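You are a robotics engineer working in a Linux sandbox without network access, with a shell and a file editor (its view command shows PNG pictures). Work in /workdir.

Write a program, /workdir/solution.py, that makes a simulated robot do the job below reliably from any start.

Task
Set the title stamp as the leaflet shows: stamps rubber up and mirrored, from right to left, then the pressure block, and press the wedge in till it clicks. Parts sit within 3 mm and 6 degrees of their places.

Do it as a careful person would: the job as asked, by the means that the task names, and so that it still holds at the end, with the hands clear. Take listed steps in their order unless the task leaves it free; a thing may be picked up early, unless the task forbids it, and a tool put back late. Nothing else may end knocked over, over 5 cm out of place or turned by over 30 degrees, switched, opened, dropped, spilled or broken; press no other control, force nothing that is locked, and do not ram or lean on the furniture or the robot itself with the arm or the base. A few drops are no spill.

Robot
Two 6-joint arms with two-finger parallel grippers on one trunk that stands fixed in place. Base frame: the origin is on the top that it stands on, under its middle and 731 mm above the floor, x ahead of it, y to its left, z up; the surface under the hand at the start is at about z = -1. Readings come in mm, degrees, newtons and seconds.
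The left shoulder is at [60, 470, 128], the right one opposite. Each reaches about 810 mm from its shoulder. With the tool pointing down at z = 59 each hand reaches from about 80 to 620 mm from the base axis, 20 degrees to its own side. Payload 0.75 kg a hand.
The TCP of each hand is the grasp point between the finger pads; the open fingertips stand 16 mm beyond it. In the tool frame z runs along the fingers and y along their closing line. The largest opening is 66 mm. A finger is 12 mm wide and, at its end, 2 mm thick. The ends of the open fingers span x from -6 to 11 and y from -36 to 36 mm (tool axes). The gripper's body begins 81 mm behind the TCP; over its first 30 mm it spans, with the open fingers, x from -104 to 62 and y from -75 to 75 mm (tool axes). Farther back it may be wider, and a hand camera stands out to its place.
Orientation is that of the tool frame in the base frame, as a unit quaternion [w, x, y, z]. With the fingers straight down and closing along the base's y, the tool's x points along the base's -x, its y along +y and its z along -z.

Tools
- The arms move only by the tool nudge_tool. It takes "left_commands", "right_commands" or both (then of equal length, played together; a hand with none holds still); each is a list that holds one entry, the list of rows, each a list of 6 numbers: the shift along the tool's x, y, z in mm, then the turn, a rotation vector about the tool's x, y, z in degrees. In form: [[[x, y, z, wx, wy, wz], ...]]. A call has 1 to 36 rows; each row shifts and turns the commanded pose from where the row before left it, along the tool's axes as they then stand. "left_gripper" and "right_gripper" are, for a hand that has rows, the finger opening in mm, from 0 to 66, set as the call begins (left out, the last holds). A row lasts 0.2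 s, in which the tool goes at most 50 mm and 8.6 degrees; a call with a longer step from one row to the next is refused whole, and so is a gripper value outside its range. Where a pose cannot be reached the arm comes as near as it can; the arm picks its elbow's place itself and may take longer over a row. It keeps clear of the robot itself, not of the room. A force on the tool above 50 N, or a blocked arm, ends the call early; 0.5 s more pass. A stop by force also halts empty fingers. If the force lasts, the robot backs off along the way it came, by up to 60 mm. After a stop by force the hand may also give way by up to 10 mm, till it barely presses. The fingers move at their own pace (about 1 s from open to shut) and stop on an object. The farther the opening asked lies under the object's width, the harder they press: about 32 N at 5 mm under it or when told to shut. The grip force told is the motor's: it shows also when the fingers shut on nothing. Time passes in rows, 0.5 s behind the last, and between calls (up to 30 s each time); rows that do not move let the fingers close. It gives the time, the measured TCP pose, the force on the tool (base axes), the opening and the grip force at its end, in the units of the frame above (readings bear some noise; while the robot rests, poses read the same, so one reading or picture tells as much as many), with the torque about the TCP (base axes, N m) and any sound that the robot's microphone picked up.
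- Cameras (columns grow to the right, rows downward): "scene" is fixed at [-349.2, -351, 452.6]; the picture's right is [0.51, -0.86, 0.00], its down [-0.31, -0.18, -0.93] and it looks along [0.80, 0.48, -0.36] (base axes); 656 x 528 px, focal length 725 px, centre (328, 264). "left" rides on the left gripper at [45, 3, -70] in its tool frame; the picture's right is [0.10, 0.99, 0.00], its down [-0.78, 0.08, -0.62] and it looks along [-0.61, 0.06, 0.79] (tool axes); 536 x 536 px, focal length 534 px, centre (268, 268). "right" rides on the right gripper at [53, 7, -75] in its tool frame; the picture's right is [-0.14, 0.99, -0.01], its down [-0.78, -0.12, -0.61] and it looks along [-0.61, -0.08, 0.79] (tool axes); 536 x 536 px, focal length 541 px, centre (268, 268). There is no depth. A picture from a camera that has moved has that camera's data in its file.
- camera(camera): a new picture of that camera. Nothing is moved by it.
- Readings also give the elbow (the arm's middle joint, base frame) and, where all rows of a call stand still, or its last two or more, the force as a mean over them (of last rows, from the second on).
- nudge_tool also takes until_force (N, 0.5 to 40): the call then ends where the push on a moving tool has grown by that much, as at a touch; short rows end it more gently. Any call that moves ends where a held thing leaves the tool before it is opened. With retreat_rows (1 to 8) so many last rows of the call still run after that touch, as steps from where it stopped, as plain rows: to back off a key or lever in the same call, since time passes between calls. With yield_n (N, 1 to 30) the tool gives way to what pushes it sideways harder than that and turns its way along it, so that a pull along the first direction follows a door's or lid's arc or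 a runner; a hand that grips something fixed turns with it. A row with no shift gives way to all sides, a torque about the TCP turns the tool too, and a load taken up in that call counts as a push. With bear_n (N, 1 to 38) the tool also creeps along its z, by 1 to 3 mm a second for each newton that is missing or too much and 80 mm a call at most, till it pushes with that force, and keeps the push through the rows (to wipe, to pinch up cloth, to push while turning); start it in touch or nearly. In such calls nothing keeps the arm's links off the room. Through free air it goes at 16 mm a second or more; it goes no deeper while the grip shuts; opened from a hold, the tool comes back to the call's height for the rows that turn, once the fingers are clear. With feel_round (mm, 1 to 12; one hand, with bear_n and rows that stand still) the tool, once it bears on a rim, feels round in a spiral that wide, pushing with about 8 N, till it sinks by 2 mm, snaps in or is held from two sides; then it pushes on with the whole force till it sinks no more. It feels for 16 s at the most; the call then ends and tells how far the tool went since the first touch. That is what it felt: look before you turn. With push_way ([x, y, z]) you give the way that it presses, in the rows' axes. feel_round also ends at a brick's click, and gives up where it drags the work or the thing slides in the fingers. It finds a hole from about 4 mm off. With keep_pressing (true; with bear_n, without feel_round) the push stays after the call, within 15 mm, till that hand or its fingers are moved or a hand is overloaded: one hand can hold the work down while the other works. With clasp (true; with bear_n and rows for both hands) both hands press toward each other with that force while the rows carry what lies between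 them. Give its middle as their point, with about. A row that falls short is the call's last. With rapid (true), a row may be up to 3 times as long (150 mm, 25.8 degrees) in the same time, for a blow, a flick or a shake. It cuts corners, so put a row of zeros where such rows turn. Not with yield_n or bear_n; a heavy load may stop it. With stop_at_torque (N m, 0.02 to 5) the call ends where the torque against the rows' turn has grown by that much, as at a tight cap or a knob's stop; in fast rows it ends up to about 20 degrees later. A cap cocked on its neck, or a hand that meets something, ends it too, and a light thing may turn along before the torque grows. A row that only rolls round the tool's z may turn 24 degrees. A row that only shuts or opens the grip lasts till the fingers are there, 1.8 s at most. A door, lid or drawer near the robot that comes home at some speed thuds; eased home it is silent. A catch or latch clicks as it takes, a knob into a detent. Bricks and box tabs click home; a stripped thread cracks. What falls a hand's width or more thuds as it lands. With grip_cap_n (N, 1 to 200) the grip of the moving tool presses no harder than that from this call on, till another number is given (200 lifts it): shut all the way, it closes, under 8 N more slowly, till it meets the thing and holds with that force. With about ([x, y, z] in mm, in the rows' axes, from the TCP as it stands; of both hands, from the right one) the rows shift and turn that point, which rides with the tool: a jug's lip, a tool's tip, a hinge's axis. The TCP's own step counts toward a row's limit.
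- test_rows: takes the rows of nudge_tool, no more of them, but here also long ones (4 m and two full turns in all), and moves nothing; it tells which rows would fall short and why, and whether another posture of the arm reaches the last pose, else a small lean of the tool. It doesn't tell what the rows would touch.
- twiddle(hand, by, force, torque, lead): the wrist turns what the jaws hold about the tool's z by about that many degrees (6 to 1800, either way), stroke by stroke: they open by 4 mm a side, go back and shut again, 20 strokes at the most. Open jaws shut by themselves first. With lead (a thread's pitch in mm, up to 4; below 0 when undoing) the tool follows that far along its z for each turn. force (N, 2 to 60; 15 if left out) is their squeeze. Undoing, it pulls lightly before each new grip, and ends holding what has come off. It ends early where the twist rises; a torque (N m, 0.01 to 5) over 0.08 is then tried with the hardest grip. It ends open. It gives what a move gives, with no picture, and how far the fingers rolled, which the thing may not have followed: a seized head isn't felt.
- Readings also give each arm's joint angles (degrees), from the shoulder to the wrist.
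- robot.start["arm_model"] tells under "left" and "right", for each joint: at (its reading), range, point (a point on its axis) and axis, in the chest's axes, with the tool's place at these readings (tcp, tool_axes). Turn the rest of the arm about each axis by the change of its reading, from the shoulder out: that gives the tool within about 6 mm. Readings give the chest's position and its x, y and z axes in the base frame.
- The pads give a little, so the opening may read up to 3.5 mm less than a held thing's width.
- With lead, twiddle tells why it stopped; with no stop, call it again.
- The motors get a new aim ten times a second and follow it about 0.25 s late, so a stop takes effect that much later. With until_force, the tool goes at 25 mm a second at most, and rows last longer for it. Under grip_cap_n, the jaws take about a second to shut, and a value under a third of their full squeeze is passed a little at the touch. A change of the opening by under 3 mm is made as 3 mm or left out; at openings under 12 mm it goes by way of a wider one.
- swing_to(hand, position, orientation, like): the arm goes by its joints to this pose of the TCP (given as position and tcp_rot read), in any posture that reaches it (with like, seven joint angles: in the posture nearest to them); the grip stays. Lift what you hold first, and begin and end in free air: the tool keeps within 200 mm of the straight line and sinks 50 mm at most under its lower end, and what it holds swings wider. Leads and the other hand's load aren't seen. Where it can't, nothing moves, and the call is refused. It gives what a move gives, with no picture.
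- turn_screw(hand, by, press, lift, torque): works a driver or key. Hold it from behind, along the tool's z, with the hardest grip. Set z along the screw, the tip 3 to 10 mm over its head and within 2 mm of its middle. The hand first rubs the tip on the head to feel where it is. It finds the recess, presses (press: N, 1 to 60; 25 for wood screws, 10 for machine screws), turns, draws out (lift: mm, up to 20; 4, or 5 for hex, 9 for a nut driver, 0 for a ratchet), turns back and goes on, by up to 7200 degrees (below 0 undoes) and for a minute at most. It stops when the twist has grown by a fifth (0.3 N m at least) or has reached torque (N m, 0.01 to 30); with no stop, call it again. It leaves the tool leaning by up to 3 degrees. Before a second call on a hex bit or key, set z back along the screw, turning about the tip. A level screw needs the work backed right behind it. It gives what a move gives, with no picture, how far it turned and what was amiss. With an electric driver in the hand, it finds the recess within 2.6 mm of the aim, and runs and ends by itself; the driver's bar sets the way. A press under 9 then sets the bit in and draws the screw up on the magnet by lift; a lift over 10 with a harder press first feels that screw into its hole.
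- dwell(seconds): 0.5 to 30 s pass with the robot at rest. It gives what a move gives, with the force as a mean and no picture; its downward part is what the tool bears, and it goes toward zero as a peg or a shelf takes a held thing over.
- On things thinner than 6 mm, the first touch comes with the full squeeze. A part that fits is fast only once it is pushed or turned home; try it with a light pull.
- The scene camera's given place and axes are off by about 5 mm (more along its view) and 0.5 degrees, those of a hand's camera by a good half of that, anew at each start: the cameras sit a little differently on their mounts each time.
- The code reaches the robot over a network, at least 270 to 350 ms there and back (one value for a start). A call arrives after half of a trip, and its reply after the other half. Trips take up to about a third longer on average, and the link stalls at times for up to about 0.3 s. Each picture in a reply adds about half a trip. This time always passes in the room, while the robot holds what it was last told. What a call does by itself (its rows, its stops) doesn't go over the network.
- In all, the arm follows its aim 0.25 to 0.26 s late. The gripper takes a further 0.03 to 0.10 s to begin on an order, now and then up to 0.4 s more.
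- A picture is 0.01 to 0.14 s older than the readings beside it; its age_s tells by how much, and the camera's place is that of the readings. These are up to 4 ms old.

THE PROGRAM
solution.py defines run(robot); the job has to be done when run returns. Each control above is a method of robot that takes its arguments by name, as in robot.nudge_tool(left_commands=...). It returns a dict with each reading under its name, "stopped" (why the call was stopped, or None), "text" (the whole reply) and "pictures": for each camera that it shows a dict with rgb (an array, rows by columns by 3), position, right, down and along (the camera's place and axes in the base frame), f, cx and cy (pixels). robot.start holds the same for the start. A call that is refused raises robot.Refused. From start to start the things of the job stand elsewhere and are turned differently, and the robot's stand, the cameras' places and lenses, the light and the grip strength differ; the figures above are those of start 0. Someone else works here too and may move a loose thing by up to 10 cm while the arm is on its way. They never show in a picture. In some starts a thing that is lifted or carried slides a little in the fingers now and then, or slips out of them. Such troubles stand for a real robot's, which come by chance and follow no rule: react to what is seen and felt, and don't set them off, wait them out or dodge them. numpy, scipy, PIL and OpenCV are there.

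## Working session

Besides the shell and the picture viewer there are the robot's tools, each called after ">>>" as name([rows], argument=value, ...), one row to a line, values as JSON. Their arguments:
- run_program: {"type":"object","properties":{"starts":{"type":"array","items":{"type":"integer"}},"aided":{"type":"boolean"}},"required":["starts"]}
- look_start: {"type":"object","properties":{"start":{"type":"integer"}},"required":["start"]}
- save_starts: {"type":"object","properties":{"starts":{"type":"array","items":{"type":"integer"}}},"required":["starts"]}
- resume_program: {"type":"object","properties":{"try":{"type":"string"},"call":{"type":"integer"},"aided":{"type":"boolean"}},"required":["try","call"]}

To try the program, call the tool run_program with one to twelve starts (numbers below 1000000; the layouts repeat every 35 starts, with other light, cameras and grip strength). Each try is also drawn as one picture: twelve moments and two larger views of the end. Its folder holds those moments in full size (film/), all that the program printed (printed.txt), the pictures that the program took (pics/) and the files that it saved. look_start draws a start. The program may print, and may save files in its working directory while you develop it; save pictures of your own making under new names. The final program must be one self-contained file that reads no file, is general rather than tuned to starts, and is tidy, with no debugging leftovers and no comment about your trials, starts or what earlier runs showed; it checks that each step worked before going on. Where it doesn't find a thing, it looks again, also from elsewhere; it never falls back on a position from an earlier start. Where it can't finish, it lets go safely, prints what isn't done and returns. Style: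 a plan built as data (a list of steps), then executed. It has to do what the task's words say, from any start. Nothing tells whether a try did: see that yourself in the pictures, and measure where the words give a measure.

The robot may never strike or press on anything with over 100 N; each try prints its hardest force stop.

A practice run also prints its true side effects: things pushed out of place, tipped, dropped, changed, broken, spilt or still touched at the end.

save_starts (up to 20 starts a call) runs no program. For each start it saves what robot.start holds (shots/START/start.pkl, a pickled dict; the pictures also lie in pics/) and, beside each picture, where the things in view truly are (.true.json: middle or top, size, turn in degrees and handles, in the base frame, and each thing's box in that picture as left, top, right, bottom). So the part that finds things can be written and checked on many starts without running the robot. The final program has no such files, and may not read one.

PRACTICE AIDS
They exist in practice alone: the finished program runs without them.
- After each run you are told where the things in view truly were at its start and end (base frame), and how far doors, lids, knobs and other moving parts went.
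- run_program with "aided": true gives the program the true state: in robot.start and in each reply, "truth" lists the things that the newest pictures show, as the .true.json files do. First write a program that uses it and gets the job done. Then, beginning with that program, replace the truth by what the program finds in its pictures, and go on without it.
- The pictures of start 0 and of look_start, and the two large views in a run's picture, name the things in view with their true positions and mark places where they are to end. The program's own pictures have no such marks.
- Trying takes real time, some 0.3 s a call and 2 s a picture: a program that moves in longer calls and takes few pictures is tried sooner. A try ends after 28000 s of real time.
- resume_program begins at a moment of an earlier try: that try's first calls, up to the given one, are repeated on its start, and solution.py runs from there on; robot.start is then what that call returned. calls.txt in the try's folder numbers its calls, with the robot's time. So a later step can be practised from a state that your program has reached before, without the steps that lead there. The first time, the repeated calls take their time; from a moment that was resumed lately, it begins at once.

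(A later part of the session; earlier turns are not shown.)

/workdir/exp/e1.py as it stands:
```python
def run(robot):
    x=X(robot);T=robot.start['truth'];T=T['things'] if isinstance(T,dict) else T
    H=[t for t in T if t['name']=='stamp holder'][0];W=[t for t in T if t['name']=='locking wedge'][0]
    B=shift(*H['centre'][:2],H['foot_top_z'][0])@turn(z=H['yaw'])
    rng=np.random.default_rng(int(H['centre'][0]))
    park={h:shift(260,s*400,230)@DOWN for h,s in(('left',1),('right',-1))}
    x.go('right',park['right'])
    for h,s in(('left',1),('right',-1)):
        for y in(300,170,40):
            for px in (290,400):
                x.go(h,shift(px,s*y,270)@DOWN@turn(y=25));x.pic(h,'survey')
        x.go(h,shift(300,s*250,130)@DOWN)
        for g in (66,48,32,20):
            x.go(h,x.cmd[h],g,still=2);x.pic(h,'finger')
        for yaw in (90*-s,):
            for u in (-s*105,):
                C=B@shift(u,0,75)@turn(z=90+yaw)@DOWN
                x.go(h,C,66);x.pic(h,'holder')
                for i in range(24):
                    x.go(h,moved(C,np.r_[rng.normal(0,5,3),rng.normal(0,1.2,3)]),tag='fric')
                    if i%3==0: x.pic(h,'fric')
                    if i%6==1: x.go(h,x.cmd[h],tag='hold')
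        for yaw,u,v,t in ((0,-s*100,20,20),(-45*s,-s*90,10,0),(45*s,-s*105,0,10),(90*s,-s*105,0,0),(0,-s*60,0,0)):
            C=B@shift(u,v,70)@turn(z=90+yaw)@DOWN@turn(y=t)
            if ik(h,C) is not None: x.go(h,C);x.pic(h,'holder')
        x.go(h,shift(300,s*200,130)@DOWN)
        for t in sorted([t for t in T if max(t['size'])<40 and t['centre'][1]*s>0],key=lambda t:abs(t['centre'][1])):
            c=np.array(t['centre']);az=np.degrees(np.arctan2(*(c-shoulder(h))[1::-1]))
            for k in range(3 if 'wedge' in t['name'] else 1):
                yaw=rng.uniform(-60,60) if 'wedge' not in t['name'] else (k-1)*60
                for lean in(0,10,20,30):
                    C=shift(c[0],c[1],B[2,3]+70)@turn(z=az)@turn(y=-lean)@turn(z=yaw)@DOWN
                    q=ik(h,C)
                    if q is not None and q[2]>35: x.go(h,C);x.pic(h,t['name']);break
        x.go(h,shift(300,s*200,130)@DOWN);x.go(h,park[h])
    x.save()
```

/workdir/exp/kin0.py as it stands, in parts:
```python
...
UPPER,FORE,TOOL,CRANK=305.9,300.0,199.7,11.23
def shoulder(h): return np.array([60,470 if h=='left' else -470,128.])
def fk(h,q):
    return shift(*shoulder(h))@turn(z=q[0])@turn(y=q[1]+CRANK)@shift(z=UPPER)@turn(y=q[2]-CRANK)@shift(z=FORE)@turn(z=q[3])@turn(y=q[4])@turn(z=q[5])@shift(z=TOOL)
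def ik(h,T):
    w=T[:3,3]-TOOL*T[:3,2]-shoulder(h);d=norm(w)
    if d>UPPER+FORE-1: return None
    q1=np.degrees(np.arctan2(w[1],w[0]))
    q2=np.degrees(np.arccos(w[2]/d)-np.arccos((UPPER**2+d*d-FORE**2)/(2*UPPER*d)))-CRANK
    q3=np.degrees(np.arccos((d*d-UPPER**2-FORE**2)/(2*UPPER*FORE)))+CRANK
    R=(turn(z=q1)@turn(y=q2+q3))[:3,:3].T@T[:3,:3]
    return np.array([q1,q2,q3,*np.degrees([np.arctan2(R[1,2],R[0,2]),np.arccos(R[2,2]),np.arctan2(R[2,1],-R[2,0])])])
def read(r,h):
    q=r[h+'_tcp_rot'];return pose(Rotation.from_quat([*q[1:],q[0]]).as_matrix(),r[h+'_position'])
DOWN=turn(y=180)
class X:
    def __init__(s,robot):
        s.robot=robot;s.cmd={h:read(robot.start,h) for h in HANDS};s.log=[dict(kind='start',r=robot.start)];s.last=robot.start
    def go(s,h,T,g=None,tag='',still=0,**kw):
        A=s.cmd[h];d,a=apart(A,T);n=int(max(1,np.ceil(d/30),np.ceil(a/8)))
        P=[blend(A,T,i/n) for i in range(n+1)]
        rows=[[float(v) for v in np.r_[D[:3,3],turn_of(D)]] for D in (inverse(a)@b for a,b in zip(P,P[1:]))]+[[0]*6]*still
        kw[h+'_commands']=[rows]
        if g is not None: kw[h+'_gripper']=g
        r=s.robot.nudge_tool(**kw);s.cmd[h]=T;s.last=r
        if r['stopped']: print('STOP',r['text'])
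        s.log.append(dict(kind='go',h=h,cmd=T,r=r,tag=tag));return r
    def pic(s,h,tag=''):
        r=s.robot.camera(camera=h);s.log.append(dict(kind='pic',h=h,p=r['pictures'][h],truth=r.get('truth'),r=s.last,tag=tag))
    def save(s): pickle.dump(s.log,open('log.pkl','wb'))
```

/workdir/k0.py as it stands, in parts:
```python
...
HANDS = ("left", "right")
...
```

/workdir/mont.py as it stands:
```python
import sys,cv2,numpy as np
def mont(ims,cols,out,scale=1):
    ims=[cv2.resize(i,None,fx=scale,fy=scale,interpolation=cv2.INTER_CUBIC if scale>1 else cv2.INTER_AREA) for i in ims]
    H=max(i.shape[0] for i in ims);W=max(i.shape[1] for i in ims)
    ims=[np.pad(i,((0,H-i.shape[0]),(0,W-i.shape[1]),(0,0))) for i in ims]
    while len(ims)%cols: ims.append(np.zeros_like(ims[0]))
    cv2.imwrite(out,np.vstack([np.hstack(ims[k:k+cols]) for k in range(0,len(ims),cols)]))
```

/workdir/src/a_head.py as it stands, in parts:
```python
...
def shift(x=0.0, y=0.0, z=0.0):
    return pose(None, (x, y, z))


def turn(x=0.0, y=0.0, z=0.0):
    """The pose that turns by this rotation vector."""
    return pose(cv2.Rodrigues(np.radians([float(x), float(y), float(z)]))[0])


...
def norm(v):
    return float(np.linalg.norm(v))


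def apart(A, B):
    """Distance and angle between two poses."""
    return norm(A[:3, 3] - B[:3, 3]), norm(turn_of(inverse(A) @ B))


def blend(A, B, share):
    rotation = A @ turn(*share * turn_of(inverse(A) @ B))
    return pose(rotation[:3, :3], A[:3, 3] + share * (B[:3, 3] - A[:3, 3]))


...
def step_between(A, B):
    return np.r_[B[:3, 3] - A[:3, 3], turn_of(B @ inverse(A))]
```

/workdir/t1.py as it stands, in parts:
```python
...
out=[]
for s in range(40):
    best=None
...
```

>>> run_program(starts=[1,3,10,15,22,33], aided=true)

```text
start 1: the program ran to its end; ended at 212 s after 179 calls; force stops 0; side effects: none; picture: runs/005_start1/film.png
truly, at the start (base frame, mm): letter stamp middle [435.0, 331.0, 23.0], turned -143.0 degrees; letter stamp middle [189.0, -192.0, 23.0], turned 52.0 degrees; letter stamp middle [306.0, 233.0, 23.0], turned -53.0 degrees; letter stamp middle [322.0, -263.0, 23.0], turned -98.0 degrees; letter stamp middle [377.0, 410.0, 23.0], turned 18.0 degrees; heart stamp middle [170.0, -91.0, 23.0], turned -28.0 degrees; letter stamp middle [411.0, 237.0, 23.0], turned 49.0 degrees; letter stamp middle [198.0, -225.0, 23.0], turned -66.0 degrees; star stamp middle [451.0, 70.0, 23.0], turned 130.0 degrees; letter stamp middle [298.0, -91.0, 23.0], turned 174.0 degrees; letter stamp middle [316.0, 292.0, 23.0], turned 166.0 degrees; pressure block middle [456.0, 24.0, 22.0], turned 130.0 degrees; locking wedge middle [413.0, -14.0, 14.0], turned 178.0 degrees; spare peg middle [315.0, -189.0, 23.0], turned -110.0 degrees; spare peg middle [315.0, 355.0, 23.0], turned -105.0 degrees; stamp holder middle [301.0, 55.0, 20.0], turned -97.0 degrees
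truly, at the end (base frame, mm): letter stamp middle [435.0, 331.0, 23.0], turned -143.0 degrees; letter stamp middle [189.0, -192.0, 23.0], turned 52.0 degrees; letter stamp middle [306.0, 233.0, 23.0], turned -53.0 degrees; letter stamp middle [322.0, -263.0, 23.0], turned -98.0 degrees; letter stamp middle [377.0, 410.0, 23.0], turned 18.0 degrees; heart stamp middle [200.0, -139.0, 23.0], turned -23.0 degrees; letter stamp middle [411.0, 237.0, 23.0], turned 49.0 degrees; letter stamp middle [198.0, -225.0, 23.0], turned -66.0 degrees; star stamp middle [451.0, 70.0, 23.0], turned 130.0 degrees; letter stamp middle [298.0, -91.0, 23.0], turned 174.0 degrees; letter stamp middle [316.0, 292.0, 23.0], turned 166.0 degrees; pressure block middle [456.0, 24.0, 22.0], turned 130.0 degrees; locking wedge middle [413.0, -14.0, 14.0], turned 178.0 degrees; pink baby t-shirt middle [263.0, -491.0, 13.0], its own corners (two of the hem, then the upper outer ends) [[306.0, -524.0, -8.0], [243.0, -546.0, -8.0], [212.0, -513.0, -8.0], [349.0, -434.0, -8.0]], the middle of its top edge [233.0, -494.0, 21.0], 28% lying open; spare peg middle [315.0, 355.0, 23.0], turned -105.0 degrees; spare peg middle [315.0, -189.0, 23.0], turned -110.0 degrees

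start 3: the program ran to its end; ended at 235 s after 177 calls; force stops 0; side effects: none; picture: runs/005_start3/film.png
truly, at the start (base frame, mm): letter stamp middle [300.0, 221.0, 24.0], turned 139.0 degrees; letter stamp middle [222.0, -253.0, 24.0], turned 50.0 degrees; letter stamp middle [178.0, 143.0, 24.0], turned -173.0 degrees; letter stamp middle [355.0, -316.0, 24.0], turned 163.0 degrees; letter stamp middle [274.0, 296.0, 24.0], turned -91.0 degrees; heart stamp middle [188.0, -110.0, 24.0], turned 36.0 degrees; letter stamp middle [332.0, 139.0, 24.0], turned 61.0 degrees; letter stamp middle [272.0, -307.0, 24.0], turned 177.0 degrees; star stamp middle [438.0, 42.0, 24.0], turned -35.0 degrees; letter stamp middle [294.0, -180.0, 24.0], turned -176.0 degrees; letter stamp middle [158.0, 215.0, 24.0], turned 104.0 degrees; pressure block middle [375.0, -8.0, 23.0], turned 151.0 degrees; locking wedge middle [422.0, -59.0, 15.0], turned 163.0 degrees; spare peg middle [344.0, -245.0, 24.0], turned -98.0 degrees; stamp holder middle [278.0, -10.0, 21.0], turned -85.0 degrees; setting board middle [308.0, -7.0, 5.0], turned -85.0 degrees
truly, at the end (base frame, mm): letter stamp middle [300.0, 221.0, 24.0], turned 139.0 degrees; letter stamp middle [222.0, -253.0, 24.0], turned 50.0 degrees; letter stamp middle [260.0, 198.0, 24.0], turned -175.0 degrees; letter stamp middle [355.0, -316.0, 24.0], turned 163.0 degrees; letter stamp middle [274.0, 296.0, 24.0], turned -91.0 degrees; heart stamp middle [188.0, -110.0, 24.0], turned 36.0 degrees; letter stamp middle [332.0, 139.0, 24.0], turned 61.0 degrees; letter stamp middle [272.0, -307.0, 24.0], turned 177.0 degrees; star stamp middle [438.0, 42.0, 24.0], turned -35.0 degrees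; letter stamp middle [294.0, -180.0, 24.0], turned -176.0 degrees; letter stamp middle [158.0, 215.0, 24.0], turned 104.0 degrees; pressure block middle [375.0, -8.0, 23.0], turned 151.0 degrees; locking wedge middle [422.0, -59.0, 15.0], turned 163.0 degrees; spare peg middle [228.0, 287.0, 24.0], turned -93.0 degrees; spare peg middle [344.0, -245.0, 24.0], turned -98.0 degrees; pink baby t-shirt middle [356.0, -551.0, 14.0], its own corners (two of the hem, then the upper outer ends) [[406.0, -574.0, -7.0], [349.0, -609.0, -7.0], [311.0, -584.0, -7.0], [429.0, -477.0, -7.0]], the middle of its top edge [328.0, -561.0, 22.0], 28% lying open
STOP time: 113.0
left_position: [116.5, 343.7, 198.4]
left_tcp_rot: [0.001, 0.002, 1.0, 0.0]
left_contact_force: [0.0, -0.3, -0.9]
left_ft_torque: [0.04, 0.09, -0.02]
left_finger_gap: 65.9
left_finger_force: 0.0
left_joint angles: [66.0, -43.1, 0.0, 131.1, -0.1, 92.0, 65.7]
left_elbow: [-6.0, 618.0, 388.1]
right_position: [258.7, -397.9, 230.6]
right_tcp_rot: [-0.002, 0.001, 1.0, 0.001]
right_contact_force: [1.5, -0.5, 1.5]
right_ft_torque: [-0.05, 0.08, 0.0]
right_finger_gap: 65.9
right_finger_force: 0.0
right_joint angles: [19.7, -27.9, 0.0, 116.1, 0.2, 92.0, 19.8]
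right_elbow: [-23.0, -500.0, 421.1]
left joints allow a turn about the tool's z of: [240.0, -110.0]
the left upper arm leant on something, up to 74 N
chest position: [-0.0, 0.2, 128.1]
chest axes: [[1.0, 0.0001, 0.0], [-0.0001, 1.0, 0.0], [0.0, 0.0, 1.0]]
hardest press of base, trunk or arm so far: 70 N
stops so far: 1
stopped in row 8 (left hand): the arm was blocked (upper arm on something outside); the commanded pose is now the measured one

start 10: the program ran to its end; ended at 212 s after 177 calls; force stops 0; side effects: none; picture: runs/005_start10/film.png
truly, at the start (base frame, mm): letter stamp middle [340.0, 140.0, 30.0], turned -52.0 degrees; letter stamp middle [231.0, -399.0, 30.0], turned 26.0 degrees; letter stamp middle [318.0, -488.0, 30.0], turned 160.0 degrees; letter stamp middle [329.0, 187.0, 30.0], turned -169.0 degrees; heart stamp middle [178.0, -349.0, 30.0], turned 136.0 degrees; letter stamp middle [342.0, 51.0, 30.0], turned -158.0 degrees; letter stamp middle [205.0, -423.0, 30.0], turned 137.0 degrees; star stamp middle [341.0, -16.0, 30.0], turned 161.0 degrees; letter stamp middle [336.0, -292.0, 30.0], turned 8.0 degrees; letter stamp middle [183.0, 151.0, 30.0], turned 111.0 degrees; pressure block middle [364.0, -88.0, 28.0], turned 135.0 degrees; locking wedge middle [395.0, -182.0, 20.0], turned 94.0 degrees; spare peg middle [345.0, -344.0, 30.0], turned -101.0 degrees; stamp holder middle [293.0, -106.0, 26.0], turned -88.0 degrees; setting board middle [323.0, -105.0, 11.0], turned -88.0 degrees; spare peg middle [260.0, 194.0, 30.0], turned -96.0 degrees
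truly, at the end (base frame, mm): letter stamp middle [340.0, 140.0, 30.0], turned -52.0 degrees; letter stamp middle [231.0, -399.0, 30.0], turned 26.0 degrees; letter stamp middle [205.0, 61.0, 30.0], turned -127.0 degrees; letter stamp middle [318.0, -488.0, 30.0], turned 160.0 degrees; heart stamp middle [178.0, -349.0, 30.0], turned 136.0 degrees; letter stamp middle [205.0, -423.0, 30.0], turned 137.0 degrees; letter stamp middle [336.0, -292.0, 30.0], turned 8.0 degrees; letter stamp middle [183.0, 151.0, 30.0], turned 111.0 degrees; pressure block middle [364.0, -88.0, 28.0], turned 135.0 degrees; locking wedge middle [395.0, -182.0, 20.0], turned 94.0 degrees; spare peg middle [345.0, -344.0, 30.0], turned -101.0 degrees; stamp holder middle [293.0, -106.0, 26.0], turned -88.0 degrees; setting board middle [323.0, -105.0, 11.0], turned -88.0 degrees
STOP time: 98.6
left_position: [135.1, 273.3, 145.9]
left_tcp_rot: [-0.003, 0.002, 0.999, 0.037]
left_contact_force: [3.0, -3.4, -2.1]
left_ft_torque: [0.08, 0.09, 0.0]
left_finger_gap: 65.9
left_finger_force: 0.0
left_joint angles: [70.0, -23.2, 0.0, 129.1, -1.0, 78.2, 70.1]
left_elbow: [38.0, 530.1, 427.1]
right_position: [260.0, -401.1, 231.0]
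right_tcp_rot: [-0.002, 0.001, 1.0, -0.002]
right_contact_force: [-1.3, 0.6, -0.6]
right_ft_torque: [0.0, 0.05, 0.0]
right_finger_gap: 65.9
right_finger_force: 0.1
right_joint angles: [19.1, -27.8, 0.0, 116.0, -0.1, 92.1, 19.2]
right_elbow: [-22.9, -498.1, 420.9]
left joints allow a turn about the tool's z of: [240.0, -100.0]
the left upper arm leant on something, up to 109 N
chest position: [-0.1, 0.2, 127.8]
chest axes: [[1.0, 0.0001, 0.0001], [-0.0001, 1.0, 0.0001], [-0.0001, -0.0001, 1.0]]
hardest press of base, trunk or arm so far: 107 N
stops so far: 1
stopped in row 5 (left hand): the arm was blocked (upper arm on something outside); the commanded pose is now the measured one

start 15: the program ran to its end; ended at 223 s after 179 calls; force stops 0; side effects: none; picture: runs/005_start15/film.png
truly, at the start (base frame, mm): letter stamp middle [323.0, 361.0, 30.0], turned 60.0 degrees; letter stamp middle [236.0, -246.0, 30.0], turned -44.0 degrees; letter stamp middle [235.0, 220.0, 30.0], turned -122.0 degrees; letter stamp middle [380.0, -260.0, 30.0], turned 151.0 degrees; letter stamp middle [330.0, 396.0, 30.0], turned -156.0 degrees; heart stamp middle [206.0, -95.0, 30.0], turned 118.0 degrees; letter stamp middle [325.0, 206.0, 30.0], turned -58.0 degrees; letter stamp middle [289.0, -260.0, 30.0], turned -47.0 degrees; star stamp middle [447.0, 104.0, 30.0], turned -146.0 degrees; letter stamp middle [346.0, -109.0, 30.0], turned 157.0 degrees; letter stamp middle [246.0, 256.0, 30.0], turned -76.0 degrees; pressure block middle [382.0, 57.0, 28.0], turned -69.0 degrees; locking wedge middle [390.0, -51.0, 31.0], turned -41.0 degrees; spare peg middle [247.0, 309.0, 30.0], turned -94.0 degrees; spare peg middle [352.0, -225.0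, 30.0], turned -99.0 degrees; stamp holder middle [291.0, 11.0, 26.0], turned -86.0 degrees
truly, at the end (base frame, mm): letter stamp middle [323.0, 361.0, 30.0], turned 60.0 degrees; letter stamp middle [226.0, -324.0, 30.0], turned -44.0 degrees; letter stamp middle [235.0, 220.0, 30.0], turned -122.0 degrees; letter stamp middle [380.0, -260.0, 30.0], turned 151.0 degrees; letter stamp middle [330.0, 396.0, 30.0], turned -156.0 degrees; heart stamp middle [206.0, -95.0, 30.0], turned 118.0 degrees; letter stamp middle [325.0, 206.0, 30.0], turned -58.0 degrees; letter stamp middle [289.0, -260.0, 30.0], turned -47.0 degrees; star stamp middle [447.0, 104.0, 30.0], turned -146.0 degrees; letter stamp middle [346.0, -109.0, 30.0], turned 157.0 degrees; letter stamp middle [246.0, 256.0, 30.0], turned -76.0 degrees; pressure block middle [382.0, 57.0, 28.0], turned -69.0 degrees; locking wedge middle [390.0, -51.0, 31.0], turned -41.0 degrees; spare peg middle [247.0, 309.0, 30.0], turned -94.0 degrees; pink baby t-shirt middle [358.0, -531.0, 19.0], its own corners (two of the hem, then the upper outer ends) [[407.0, -556.0, -1.0], [349.0, -590.0, -1.0], [312.0, -563.0, -2.0], [432.0, -460.0, -2.0]], the middle of its top edge [329.0, -541.0, 27.0], 28% lying open; spare peg middle [352.0, -225.0, 30.0], turned -99.0 degrees
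STOP time: 110.2
left_position: [110.4, 371.1, 212.7]
left_tcp_rot: [0.003, 0.001, 1.0, 0.002]
left_contact_force: [-0.8, 0.5, 1.6]
left_ft_torque: [0.08, 0.12, -0.01]
left_finger_gap: 65.6
left_finger_force: 0.2
left_joint angles: [63.6, -48.6, 0.0, 130.7, -0.3, 98.0, 63.4]
left_elbow: [-23.1, 635.9, 370.8]
right_position: [259.7, -398.9, 229.6]
right_tcp_rot: [0.001, 0.001, 1.0, 0.003]
right_contact_force: [-1.3, 0.2, 0.4]
right_ft_torque: [-0.04, -0.01, 0.01]
right_finger_gap: 66.0
right_finger_force: 0.1
right_joint angles: [19.3, -28.0, 0.0, 116.4, 0.3, 91.5, 19.4]
right_elbow: [-23.1, -498.9, 421.0]
left joints allow a turn about the tool's z of: [230.0, -110.0]
the left upper arm leant on something, up to 108 N
chest position: [0.1, -0.0, 128.0]
chest axes: [[1.0, 0.0001, 0.0], [-0.0001, 1.0, 0.0], [0.0, 0.0, 1.0]]
hardest press of base, trunk or arm so far: 107 N
stops so far: 1
stopped in row 8 (left hand): the arm was blocked (upper arm on something outside); the commanded pose is now the measured one

start 22: the program ran to its end; ended at 216 s after 175 calls; force stops 0; side effects: none; picture: runs/005_start22/film.png
truly, at the start (base frame, mm): letter stamp middle [249.0, 202.0, 25.0], turned 85.0 degrees; letter stamp middle [259.0, -277.0, 25.0], turned -151.0 degrees; letter stamp middle [119.0, 130.0, 25.0], turned 66.0 degrees; letter stamp middle [357.0, -302.0, 25.0], turned 129.0 degrees; letter stamp middle [199.0, 304.0, 25.0], turned 134.0 degrees; letter stamp middle [227.0, 157.0, 25.0], turned 150.0 degrees; letter stamp middle [199.0, -318.0, 25.0], turned -175.0 degrees; star stamp middle [366.0, 103.0, 25.0], turned 154.0 degrees; letter stamp middle [292.0, -215.0, 25.0], turned 24.0 degrees; letter stamp middle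 [64.0, 201.0, 25.0], turned 149.0 degrees; pressure block middle [329.0, 10.0, 23.0], turned 170.0 degrees; locking wedge middle [397.0, -74.0, 15.0], turned -179.0 degrees; spare peg middle [334.0, -255.0, 25.0], turned -89.0 degrees; stamp holder middle [232.0, -33.0, 21.0], turned -76.0 degrees; title stamp leaflet middle [523.0, 40.0, 125.0], turned -76.0 degrees; setting board middle [261.0, -26.0, 6.0], turned -76.0 degrees
truly, at the end (base frame, mm): letter stamp middle [249.0, 202.0, 25.0], turned 85.0 degrees; letter stamp middle [259.0, -277.0, 25.0], turned -151.0 degrees; letter stamp middle [119.0, 130.0, 25.0], turned 66.0 degrees; letter stamp middle [357.0, -302.0, 25.0], turned 129.0 degrees; letter stamp middle [199.0, 304.0, 25.0], turned 134.0 degrees; heart stamp middle [219.0, -259.0, 25.0], turned -18.0 degrees; letter stamp middle [227.0, 157.0, 25.0], turned 150.0 degrees; letter stamp middle [199.0, -318.0, 25.0], turned -175.0 degrees; star stamp middle [366.0, 103.0, 25.0], turned 154.0 degrees; letter stamp middle [292.0, -215.0, 25.0], turned 24.0 degrees; letter stamp middle [64.0, 201.0, 25.0], turned 149.0 degrees; pressure block middle [329.0, 10.0, 23.0], turned 170.0 degrees; locking wedge middle [397.0, -74.0, 15.0], turned -179.0 degrees; spare peg middle [135.0, 252.0, 25.0], turned -84.0 degrees; spare peg middle [334.0, -255.0, 25.0], turned -89.0 degrees; pink baby t-shirt middle [395.0, -555.0, 15.0], its own corners (two of the hem, then the upper outer ends) [[448.0, -570.0, -6.0], [397.0, -614.0, -6.0], [356.0, -595.0, -7.0], [455.0, -471.0, -7.0]], the middle of its top edge [369.0, -569.0, 22.0], 28% lying open

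start 33: the program ran to its end; ended at 217 s after 177 calls; force stops 0; side effects: none; picture: runs/005_start33/film.png
truly, at the start (base frame, mm): letter stamp middle [310.0, 234.0, 25.0], turned 20.0 degrees; letter stamp middle [176.0, -234.0, 25.0], turned 174.0 degrees; letter stamp middle [190.0, 188.0, 25.0], turned 37.0 degrees; letter stamp middle [297.0, -306.0, 25.0], turned -56.0 degrees; letter stamp middle [295.0, 344.0, 25.0], turned 35.0 degrees; heart stamp middle [196.0, -162.0, 25.0], turned -48.0 degrees; letter stamp middle [301.0, 179.0, 25.0], turned -8.0 degrees; letter stamp middle [130.0, -281.0, 25.0], turned -42.0 degrees; star stamp middle [400.0, 85.0, 25.0], turned 2.0 degrees; letter stamp middle [274.0, -149.0, 25.0], turned 16.0 degrees; letter stamp middle [163.0, 247.0, 25.0], turned 108.0 degrees; pressure block middle [325.0, 43.0, 24.0], turned -17.0 degrees; locking wedge middle [347.0, -44.0, 16.0], turned 94.0 degrees; stamp holder middle [252.0, 5.0, 22.0], turned -92.0 degrees; setting board middle [282.0, 5.0, 6.0], turned -92.0 degrees; spare peg middle [290.0, -236.0, 25.0], turned -105.0 degrees
truly, at the end (base frame, mm): letter stamp middle [310.0, 234.0, 25.0], turned 20.0 degrees; letter stamp middle [176.0, -234.0, 25.0], turned 174.0 degrees; letter stamp middle [190.0, 188.0, 25.0], turned 37.0 degrees; letter stamp middle [297.0, -306.0, 25.0], turned -56.0 degrees; letter stamp middle [295.0, 344.0, 25.0], turned 35.0 degrees; heart stamp middle [196.0, -162.0, 25.0], turned -48.0 degrees; letter stamp middle [301.0, 179.0, 25.0], turned -8.0 degrees; letter stamp middle [130.0, -281.0, 25.0], turned -42.0 degrees; star stamp middle [400.0, 85.0, 25.0], turned 2.0 degrees; letter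 stamp middle [274.0, -149.0, 25.0], turned 16.0 degrees; letter stamp middle [163.0, 247.0, 25.0], turned 108.0 degrees; pressure block middle [325.0, 43.0, 24.0], turned -17.0 degrees; locking wedge middle [347.0, -44.0, 16.0], turned 94.0 degrees; spare peg middle [235.0, 306.0, 25.0], turned -100.0 degrees; pink baby t-shirt middle [269.0, -541.0, 15.0], its own corners (two of the hem, then the upper outer ends) [[315.0, -570.0, -6.0], [254.0, -598.0, -6.0], [220.0, -569.0, -6.0], [349.0, -476.0, -6.0]], the middle of its top edge [240.0, -548.0, 23.0], 28% lying open; spare peg middle [290.0, -236.0, 25.0], turned -105.0 degrees
```

```bash
cd /workdir; ls runs; df -h . | tail -1; du -sh runs
```

```text
002_start1
004_start0
005_start1
005_start10
005_start15
005_start22
005_start3
005_start33
/dev/vda        252G  2.1G   80G   3% /
509M	runs
```

```bash
cd /workdir; cat src/a_head.py exp/kin0.py > k0.py; cat > t3.py <<'E'
from k0 import *
np.set_printoptions(precision=1,suppress=True,linewidth=170)
for s in (10,15,22,1,3,33):
    L=pickle.load(open(f'runs/005_start{s}/log.pkl','rb'));n=0;prev={'left':0,'right':0}
    for i,e in enumerate(L):
        if e['kind']!='go':continue
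        h=e['h'];d=step_between(e['cmd'],read(e['r'],h))
        extra=[l for l in e['r']['text'].split('\n') if not l.startswith(('time','left_','right_','chest','left joints','right joints','hardest','stops so'))]
        if (abs(norm(d[:3])-prev[h])>10 or extra) and n<3: n+=1;print(s,i,h,e['tag'],e['cmd'][:3,3],d,ik(h,e['cmd']),e['r'][h+'_joint angles'],extra)
        prev[h]=norm(d[:3])
E
python3 t3.py
```

```text
10 8 left  [400. 170. 270.] [-44.3   1.2   1.4  -0.7   0.2   0.5] None [37.9, 28.7, 0.0, 44.1, 19.6, 125.6, 47.0] ['left hand out of reach, approached as far as the arm can: row 3 (row 3: joint 5 at its end (1 is at the shoulder); short by 15.0 mm and 0.0 degrees)']
10 12 left  [400.  40. 270.] [-150.     1.3    0.3   -0.4   -0.     0.1] None [57.3, 39.8, 0.0, 24.4, 26.5, 126.5, 71.2] ['left hand out of reach, approached as far as the arm can: row 1 (row 1: joint 5 at its end (1 is at the shoulder); short by 23.0 mm and 0.0 degrees)']
10 83 left  [260. 400. 230.] [-124.9 -126.7  -84.1    4.2    0.3   -0.2] [-19.3 -27.9 116.3   0.   91.7 -19.3] [70.0, -23.2, 0.0, 129.1, -1.0, 78.2, 70.1] ['the left upper arm leant on something, up to 109 N', 'stopped in row 5 (left hand): the arm was blocked (upper arm on something outside); the commanded pose is now the measured one']
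15 8 left  [400. 170. 270.] [-47.   -0.2   1.   -0.2  -0.    0.2] None [38.4, 28.4, 0.0, 44.4, 19.1, 125.6, 47.2] ['left hand out of reach, approached as far as the arm can: row 3 (row 3: joint 5 at its end (1 is at the shoulder); short by 19.0 mm and 0.0 degrees)']
15 12 left  [400.  40. 270.] [-154.8    0.4   -0.6    0.    -0.3    0.1] None [58.0, 39.0, 0.0, 25.9, 25.9, 125.9, 71.4] ['left hand out of reach, approached as far as the arm can: row 1 (row 1: joint 5 at its end (1 is at the shoulder); short by 25.0 mm and 0.0 degrees)']
15 89 left  [260. 400. 230.] [-149.6  -28.9  -17.3    0.2   -0.3   -0.1] [-19.3 -27.9 116.3   0.   91.7 -19.3] [63.6, -48.6, 0.0, 130.7, -0.3, 98.0, 63.4] ['the left upper arm leant on something, up to 108 N', 'stopped in row 8 (left hand): the arm was blocked (upper arm on something outside); the commanded pose is now the measured one']
22 8 left  [400. 170. 270.] [-47.4   1.6   3.9  -0.4  -0.2   0.2] None [38.2, 28.0, 0.0, 44.5, 19.2, 125.7, 47.1] ['left hand out of reach, approached as far as the arm can: row 3 (row 3: joint 5 at its end (1 is at the shoulder); short by 18.0 mm and 0.0 degrees)']
22 12 left  [400.  40. 270.] [-152.4    0.6   -0.6   -0.2   -0.5    0.2] None [57.7, 39.0, 0.0, 25.9, 25.8, 125.6, 71.0] ['left hand out of reach, approached as far as the arm can: row 1 (row 1: joint 5 at its end (1 is at the shoulder); short by 26.0 mm and 0.0 degrees)']
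22 67 left  [206.6  68.9  80. ] [-148.9    1.4   -1.8   -4.6   -0.1  -18.5] [ -69.9   18.1   94.4    0.    67.5 -173.9] [90.0, 10.9, 0.0, 105.6, 0.8, 58.9, 175.0] ['left hand out of reach, approached as far as the arm can: row 4 (row 4: joint 6 at its end (1 is at the shoulder); short by 1.0 mm and 4.0 degrees)']
1 8 left  [400. 170. 270.] [-45.8   2.    0.1   0.2  -0.    0.4] None [38.2, 28.4, 0.0, 44.6, 18.8, 125.6, 47.1] ['left hand out of reach, approached as far as the arm can: row 3 (row 3: joint 5 at its end (1 is at the shoulder); short by 19.0 mm and 0.0 degrees)']
1 12 left  [400.  40. 270.] [-156.4    0.    -0.1    0.4   -0.4    0.1] None [58.2, 39.4, 0.0, 25.0, 25.9, 126.5, 72.0] ['left hand out of reach, approached as far as the arm can: row 1 (row 1: joint 5 at its end (1 is at the shoulder); short by 28.0 mm and 0.0 degrees)']
1 96 right  [ 400. -170.  270.] [-46.6  -0.3   2.8   0.4  -0.2  -0.2] None [38.3, 28.2, 0.0, 44.3, 19.1, 125.5, 47.1] ['right hand out of reach, approached as far as the arm can: row 3 (row 3: joint 5 at its end (1 is at the shoulder); short by 18.0 mm and 0.0 degrees)']
3 8 left  [400. 170. 270.] [-44.1   2.3   1.1  -0.3  -0.    0.3] None [37.9, 28.5, 0.0, 44.2, 19.1, 125.6, 46.8] ['left hand out of reach, approached as far as the arm can: row 3 (row 3: joint 5 at its end (1 is at the shoulder); short by 16.0 mm and 0.0 degrees)']
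3 12 left  [400.  40. 270.] [-153.2    0.1    0.3   -0.7   -0.3    0. ] None [57.7, 38.7, 0.0, 26.2, 26.2, 125.4, 71.0] ['left hand out of reach, approached as far as the arm can: row 1 (row 1: joint 5 at its end (1 is at the shoulder); short by 26.0 mm and 0.0 degrees)']
3 85 left  [260. 400. 230.] [-143.5  -56.3  -31.6    0.    -0.1   -0.2] [-19.3 -27.9 116.3   0.   91.7 -19.3] [66.0, -43.1, 0.0, 131.1, -0.1, 92.0, 65.7] ['the left upper arm leant on something, up to 74 N', 'stopped in row 8 (left hand): the arm was blocked (upper arm on something outside); the commanded pose is now the measured one']
33 8 left  [400. 170. 270.] [-43.5   0.7   0.6  -0.4  -0.3   0.3] None [38.1, 28.8, 0.0, 43.8, 19.0, 125.6, 46.9] ['left hand out of reach, approached as far as the arm can: row 3 (row 3: joint 5 at its end (1 is at the shoulder); short by 16.0 mm and 0.0 degrees)']
33 12 left  [400.  40. 270.] [-153.2   -4.2   -0.2   -1.1   -0.9    0.5] None [58.0, 39.2, 0.0, 25.2, 25.9, 124.9, 71.5] ['left hand out of reach, approached as far as the arm can: row 1 (row 1: joint 5 at its end (1 is at the shoulder); short by 28.0 mm and 0.0 degrees)']
33 94 right  [ 400. -170.  270.] [-45.3  -0.9   1.7   0.2   0.1  -0.2] None [38.2, 28.7, 0.0, 43.8, 19.1, 126.0, 47.0] ['right hand out of reach, approached as far as the arm can: row 3 (row 3: joint 5 at its end (1 is at the shoulder); short by 17.0 mm and 0.0 degrees)']
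```

```bash
cd /workdir
python3 - <<'E'
s=open('exp/kin0.py').read()
s=s.replace("""        P=[blend(A,T,i/n) for i in range(n+1)]
""","""        if not ok(h,T): return None
        qa,qb=ik(h,A),ik(h,T)
        while True:
            P=[fk(h,qa+(qb-qa)*i/n) for i in range(n+1)]
            if all(apart(a,b)[0]<35 and apart(a,b)[1]<8 for a,b in zip(P,P[1:])):break
            n+=1
        if n>34:
            s.go(h,P[n//2]);return s.go(h,T,g,tag,still,**kw)
""").replace("class X:","""def ok(h,T):
    q=ik(h,T)
    return q is not None and q[2]>28 and 10<q[4]<122 and abs(q[5])<171 and abs(q[3])<150 and abs((shift(*shoulder(h))@turn(z=q[0])@turn(y=q[1]+CRANK)@shift(z=UPPER))[1,3])<560
class X:""")
open('exp/kin0.py','w').write(s)
s=open('exp/e1.py').read()
s=s.replace("""        for y in(300,170,40):
            for px in (290,400):
                x.go(h,shift(px,s*y,270)@DOWN@turn(y=25));x.pic(h,'survey')
""","""        for y in(300,170,40):
            if x.go(h,shift(220,s*y,250)@DOWN@turn(y=15)): x.pic(h,'survey')
""")
s=s.replace("if ik(h,C) is not None: x.go(h,C);x.pic(h,'holder')","if x.go(h,C): x.pic(h,'holder')").replace("if q is not None and q[2]>35: x.go(h,C);x.pic","if q is not None and q[2]>35 and x.go(h,C): x.pic")
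s=s.replace("range(24)","range(40)").replace("i%3==0","i%4==0")
open('exp/e1.py','w').write(s)
E
cat src/a_head.py exp/kin0.py exp/e1.py > solution.py; cat src/a_head.py exp/kin0.py > k0.py
```

```text
(no output)
```

>>> run_program(starts=[2,11,15,34], aided=true)

```text
start 2: the program ran to its end; ended at 242 s after 209 calls; force stops 0; side effects: none; picture: runs/006_start2/film.png
truly, at the start (base frame, mm): letter stamp middle [376.0, 305.0, 25.0], turned 68.0 degrees; letter stamp middle [266.0, -160.0, 25.0], turned 90.0 degrees; letter stamp middle [241.0, 237.0, 25.0], turned -138.0 degrees; letter stamp middle [337.0, -274.0, 25.0], turned 163.0 degrees; letter stamp middle [313.0, 404.0, 25.0], turned 88.0 degrees; heart stamp middle [206.0, -101.0, 25.0], turned -157.0 degrees; letter stamp middle [368.0, 213.0, 25.0], turned 24.0 degrees; letter stamp middle [218.0, -253.0, 25.0], turned 171.0 degrees; star stamp middle [455.0, 171.0, 25.0], turned 124.0 degrees; letter stamp middle [352.0, -66.0, 25.0], turned -135.0 degrees; letter stamp middle [227.0, 308.0, 25.0], turned 170.0 degrees; pressure block middle [454.0, 62.0, 23.0], turned 85.0 degrees; locking wedge middle [394.0, -17.0, 15.0], turned -98.0 degrees; spare peg middle [329.0, -166.0, 25.0], turned -104.0 degrees; stamp holder middle [289.0, 75.0, 21.0], turned -91.0 degrees; spare peg middle [270.0, 375.0, 25.0], turned -99.0 degrees
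truly, at the end (base frame, mm): letter stamp middle [376.0, 305.0, 25.0], turned 68.0 degrees; letter stamp middle [266.0, -160.0, 25.0], turned 90.0 degrees; letter stamp middle [241.0, 237.0, 25.0], turned -138.0 degrees; letter stamp middle [337.0, -274.0, 25.0], turned 163.0 degrees; letter stamp middle [313.0, 404.0, 25.0], turned 88.0 degrees; heart stamp middle [206.0, -101.0, 25.0], turned -157.0 degrees; letter stamp middle [368.0, 213.0, 25.0], turned 24.0 degrees; letter stamp middle [218.0, -253.0, 25.0], turned 171.0 degrees; star stamp middle [455.0, 171.0, 25.0], turned 124.0 degrees; letter stamp middle [352.0, -66.0, 25.0], turned -135.0 degrees; letter stamp middle [227.0, 308.0, 25.0], turned 170.0 degrees; pressure block middle [454.0, 62.0, 23.0], turned 85.0 degrees; locking wedge middle [394.0, -17.0, 15.0], turned -98.0 degrees; spare peg middle [270.0, 375.0, 25.0], turned -99.0 degrees; pink baby t-shirt middle [310.0, -472.0, 15.0], its own corners (two of the hem, then the upper outer ends) [[357.0, -500.0, -6.0], [296.0, -529.0, -6.0], [262.0, -500.0, -7.0], [390.0, -406.0, -7.0]], the middle of its top edge [281.0, -479.0, 22.0], 28% lying open; spare peg middle [329.0, -166.0, 25.0], turned -104.0 degrees

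start 11: the program ran to its end; ended at 263 s after 207 calls; force stops 0; side effects: none; picture: runs/006_start11/film.png
truly, at the start (base frame, mm): letter stamp middle [297.0, 191.0, 33.0], turned -43.0 degrees; letter stamp middle [255.0, -294.0, 33.0], turned -129.0 degrees; letter stamp middle [188.0, 121.0, 33.0], turned 100.0 degrees; letter stamp middle [330.0, -332.0, 33.0], turned -55.0 degrees; letter stamp middle [256.0, 263.0, 33.0], turned 50.0 degrees; heart stamp middle [251.0, -213.0, 33.0], turned 72.0 degrees; letter stamp middle [333.0, 99.0, 33.0], turned 54.0 degrees; letter stamp middle [231.0, -409.0, 33.0], turned -106.0 degrees; star stamp middle [381.0, 62.0, 33.0], turned 104.0 degrees; letter stamp middle [304.0, -190.0, 33.0], turned 88.0 degrees; letter stamp middle [201.0, 193.0, 33.0], turned -95.0 degrees; pressure block middle [401.0, -52.0, 31.0], turned 57.0 degrees; locking wedge middle [379.0, -158.0, 23.0], turned -46.0 degrees; spare peg middle [331.0, -286.0, 33.0], turned -97.0 degrees; stamp holder middle [263.0, -51.0, 29.0], turned -84.0 degrees; setting board middle [293.0, -49.0, 13.0], turned -84.0 degrees
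truly, at the end (base frame, mm): letter stamp middle [297.0, 191.0, 33.0], turned -43.0 degrees; letter stamp middle [255.0, -294.0, 33.0], turned -129.0 degrees; letter stamp middle [188.0, 121.0, 33.0], turned 100.0 degrees; letter stamp middle [330.0, -332.0, 33.0], turned -55.0 degrees; letter stamp middle [256.0, 263.0, 33.0], turned 50.0 degrees; heart stamp middle [251.0, -213.0, 33.0], turned 72.0 degrees; letter stamp middle [333.0, 99.0, 33.0], turned 54.0 degrees; letter stamp middle [231.0, -409.0, 33.0], turned -106.0 degrees; star stamp middle [381.0, 62.0, 33.0], turned 104.0 degrees; letter stamp middle [304.0, -190.0, 33.0], turned 88.0 degrees; letter stamp middle [201.0, 193.0, 33.0], turned -95.0 degrees; pressure block middle [401.0, -52.0, 31.0], turned 57.0 degrees; locking wedge middle [379.0, -158.0, 23.0], turned -46.0 degrees; spare peg middle [331.0, -286.0, 33.0], turned -97.0 degrees; spare peg middle [209.0, 245.0, 33.0], turned -92.0 degrees; pink baby t-shirt middle [347.0, -592.0, 22.0], its own corners (two of the hem, then the upper outer ends) [[397.0, -614.0, 2.0], [340.0, -650.0, 2.0], [302.0, -625.0, 1.0], [419.0, -518.0, 1.0]], the middle of its top edge [319.0, -602.0, 30.0], 28% lying open

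start 15: the program ran to its end; ended at 251 s after 209 calls; force stops 0; side effects: none; picture: runs/006_start15/film.png
truly, at the start (base frame, mm): letter stamp middle [323.0, 361.0, 30.0], turned 60.0 degrees; letter stamp middle [236.0, -246.0, 30.0], turned -44.0 degrees; letter stamp middle [235.0, 220.0, 30.0], turned -122.0 degrees; letter stamp middle [380.0, -260.0, 30.0], turned 151.0 degrees; letter stamp middle [330.0, 396.0, 30.0], turned -156.0 degrees; heart stamp middle [206.0, -95.0, 30.0], turned 118.0 degrees; letter stamp middle [325.0, 206.0, 30.0], turned -58.0 degrees; letter stamp middle [289.0, -260.0, 30.0], turned -47.0 degrees; star stamp middle [447.0, 104.0, 30.0], turned -146.0 degrees; letter stamp middle [346.0, -109.0, 30.0], turned 157.0 degrees; letter stamp middle [246.0, 256.0, 30.0], turned -76.0 degrees; pressure block middle [382.0, 57.0, 28.0], turned -69.0 degrees; locking wedge middle [390.0, -51.0, 31.0], turned -41.0 degrees; spare peg middle [247.0, 309.0, 30.0], turned -94.0 degrees; spare peg middle [352.0, -225.0, 30.0], turned -99.0 degrees; stamp holder middle [291.0, 11.0, 26.0], turned -86.0 degrees
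truly, at the end (base frame, mm): letter stamp middle [323.0, 361.0, 30.0], turned 60.0 degrees; letter stamp middle [236.0, -246.0, 30.0], turned -44.0 degrees; letter stamp middle [235.0, 220.0, 30.0], turned -122.0 degrees; letter stamp middle [380.0, -260.0, 30.0], turned 151.0 degrees; letter stamp middle [330.0, 396.0, 30.0], turned -156.0 degrees; heart stamp middle [206.0, -95.0, 30.0], turned 118.0 degrees; letter stamp middle [325.0, 206.0, 30.0], turned -58.0 degrees; letter stamp middle [289.0, -260.0, 30.0], turned -47.0 degrees; letter stamp middle [346.0, -109.0, 30.0], turned 157.0 degrees; letter stamp middle [246.0, 256.0, 30.0], turned -76.0 degrees; locking wedge middle [390.0, -51.0, 31.0], turned -41.0 degrees; spare peg middle [247.0, 309.0, 30.0], turned -94.0 degrees; pink baby t-shirt middle [358.0, -531.0, 19.0], its own corners (two of the hem, then the upper outer ends) [[407.0, -556.0, -1.0], [349.0, -590.0, -1.0], [312.0, -563.0, -2.0], [432.0, -460.0, -2.0]], the middle of its top edge [329.0, -541.0, 27.0], 28% lying open; spare peg middle [352.0, -225.0, 30.0], turned -99.0 degrees; stamp holder middle [291.0, 11.0, 26.0], turned -86.0 degrees; setting board middle [321.0, 13.0, 11.0], turned -86.0 degrees

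start 34: the program ran to its end; ended at 243 s after 207 calls; force stops 0; side effects: none; picture: runs/006_start34/film.png
truly, at the start (base frame, mm): letter stamp middle [262.0, 206.0, 26.0], turned -107.0 degrees; letter stamp middle [191.0, -320.0, 26.0], turned -167.0 degrees; letter stamp middle [181.0, 125.0, 26.0], turned -139.0 degrees; letter stamp middle [354.0, -347.0, 26.0], turned 159.0 degrees; letter stamp middle [209.0, 291.0, 26.0], turned 105.0 degrees; heart stamp middle [167.0, -154.0, 26.0], turned 14.0 degrees; letter stamp middle [262.0, 164.0, 26.0], turned -89.0 degrees; letter stamp middle [286.0, -353.0, 26.0], turned -124.0 degrees; star stamp middle [309.0, -15.0, 26.0], turned 33.0 degrees; letter stamp middle [322.0, -171.0, 26.0], turned 35.0 degrees; letter stamp middle [129.0, 186.0, 26.0], turned -127.0 degrees; pressure block middle [332.0, -100.0, 25.0], turned 112.0 degrees; locking wedge middle [377.0, -94.0, 17.0], turned 77.0 degrees; spare peg middle [338.0, -280.0, 26.0], turned -94.0 degrees; stamp holder middle [255.0, -50.0, 23.0], turned -81.0 degrees; setting board middle [284.0, -46.0, 7.0], turned -81.0 degrees
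truly, at the end (base frame, mm): letter stamp middle [262.0, 206.0, 26.0], turned -107.0 degrees; letter stamp middle [191.0, -320.0, 26.0], turned -167.0 degrees; letter stamp middle [181.0, 125.0, 26.0], turned -139.0 degrees; letter stamp middle [354.0, -347.0, 26.0], turned 159.0 degrees; letter stamp middle [209.0, 291.0, 26.0], turned 105.0 degrees; heart stamp middle [167.0, -154.0, 26.0], turned 14.0 degrees; letter stamp middle [262.0, 164.0, 26.0], turned -89.0 degrees; letter stamp middle [286.0, -353.0, 26.0], turned -124.0 degrees; star stamp middle [309.0, -15.0, 26.0], turned 33.0 degrees; letter stamp middle [322.0, -171.0, 26.0], turned 35.0 degrees; letter stamp middle [129.0, 186.0, 26.0], turned -127.0 degrees; pressure block middle [332.0, -100.0, 25.0], turned 112.0 degrees; locking wedge middle [377.0, -94.0, 17.0], turned 77.0 degrees; spare peg middle [338.0, -280.0, 26.0], turned -94.0 degrees; spare peg middle [182.0, 242.0, 26.0], turned -89.0 degrees; pink baby t-shirt middle [374.0, -584.0, 16.0], its own corners (two of the hem, then the upper outer ends) [[425.0, -603.0, -5.0], [370.0, -643.0, -5.0], [331.0, -620.0, -5.0], [441.0, -505.0, -5.0]], the middle of its top edge [346.0, -596.0, 24.0], 28% lying open
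```

```bash
cd /workdir; cat >> mont.py <<'E'
def scat(series,title='',W=320,H=260):
    im=np.full((H,W,3),255,np.uint8);A=np.vstack([np.array(s) for s in series if len(s)]);lo,hi=A.min(0),A.max(0);hi=hi+1e-9
    f=lambda p:(int(10+(p[0]-lo[0])/(hi[0]-lo[0])*(W-20)),int(H-20-(p[1]-lo[1])/(hi[1]-lo[1])*(H-45)))
    cv2.line(im,f((0,lo[1])),f((0,hi[1])),(200,200,200));cv2.line(im,f((lo[0],0)),f((hi[0],0)),(200,200,200))
    cols=[(255,0,0),(0,0,255),(0,150,0),(0,0,0),(200,0,200),(0,160,255),(200,200,0),(120,120,120)]
    for k,s in enumerate(series):
        for p in s: cv2.circle(im,f(p),2,cols[k%8],-1)
    cv2.putText(im,f'{title} x {lo[0]:.2f}..{hi[0]:.2f} y {lo[1]:.2f}..{hi[1]:.2f}',(3,14),0,.42,(0,0,0),1,cv2.LINE_AA);return im
E
cat > t4.py <<'E'
from k0 import *
from mont import *
np.set_printoptions(precision=2,suppress=True,linewidth=170)
def jac(h,q):
    T=fk(h,q);return np.array([step_between(T,fk(h,q+1e-3*np.eye(6)[i]))/1e-3 for i in range(6)]).T
D=[];F=[]
for s in (2,11,15,34):
    L=pickle.load(open(f'runs/006_start{s}/log.pkl','rb'))
    for h in HANDS:
        prev=None;d=[];f=[];hold=[]
        for e in L:
            if e['kind']!='go' or e['h']!=h:continue
            assert 'reach' not in e['r']['text']
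            q=ik(h,read(e['r'],h));c=ik(h,e['cmd'])
            if e['tag']=='fric': d.append((c-prev,c-q))
            if e['tag']=='hold': hold.append(q-prev)
            J=jac(h,q);tau=J[:3].T@np.array(e['r'][h+'_contact_force'])*57.3/1000+J[3:].T@np.array(e['r'][h+'_ft_torque'])
            f.append((c-q,tau));prev=q
        D.append(np.array(d));F.append(np.array(f));f=np.array(f)
        print(s,h,'hold',np.abs(hold).max(0),'K',np.array([np.polyfit(f[:,0,j],f[:,1,j],1)[0] for j in range(6)]))
mont([scat([d[:,:,j] for d in D],f'q{j+1}') for j in range(6)]+[scat([d[:,:,j] for d in F],f'tau{j+1}') for j in range(6)],6,'view/a.png')
E
python3 t4.py
```

```text
2 left hold [0.08 0.15 0.3  0.25 0.19 0.3 ] K [-0.13  0.16 -2.75 -0.13  1.29  0.01]
2 right hold [0.02 0.11 0.17 0.15 0.17 0.09] K [-0.07  0.28 -2.68 -0.11  1.4  -0.02]
11 left hold [0.04 0.15 0.31 0.16 0.21 0.23] K [-0.11  0.22 -2.77 -0.03  1.81 -0.01]
11 right hold [0.13 0.12 0.18 0.39 0.27 0.42] K [-0.15  0.   -2.75 -0.16  0.69 -0.01]
15 left hold [0.03 0.08 0.13 0.12 0.24 0.14] K [-0.17  0.12 -2.55 -0.14  1.3   0.01]
15 right hold [0.07 0.12 0.21 0.24 0.32 0.25] K [ 0.03  0.19 -2.74 -0.11  0.55  0.  ]
34 left hold [0.04 0.05 0.11 0.16 0.09 0.13] K [-0.26  0.05 -2.63 -0.17  1.23  0.01]
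34 right hold [0.07 0.09 0.09 0.14 0.13 0.13] K [-0.27 -0.03 -2.54 -0.14  1.09  0.01]
```

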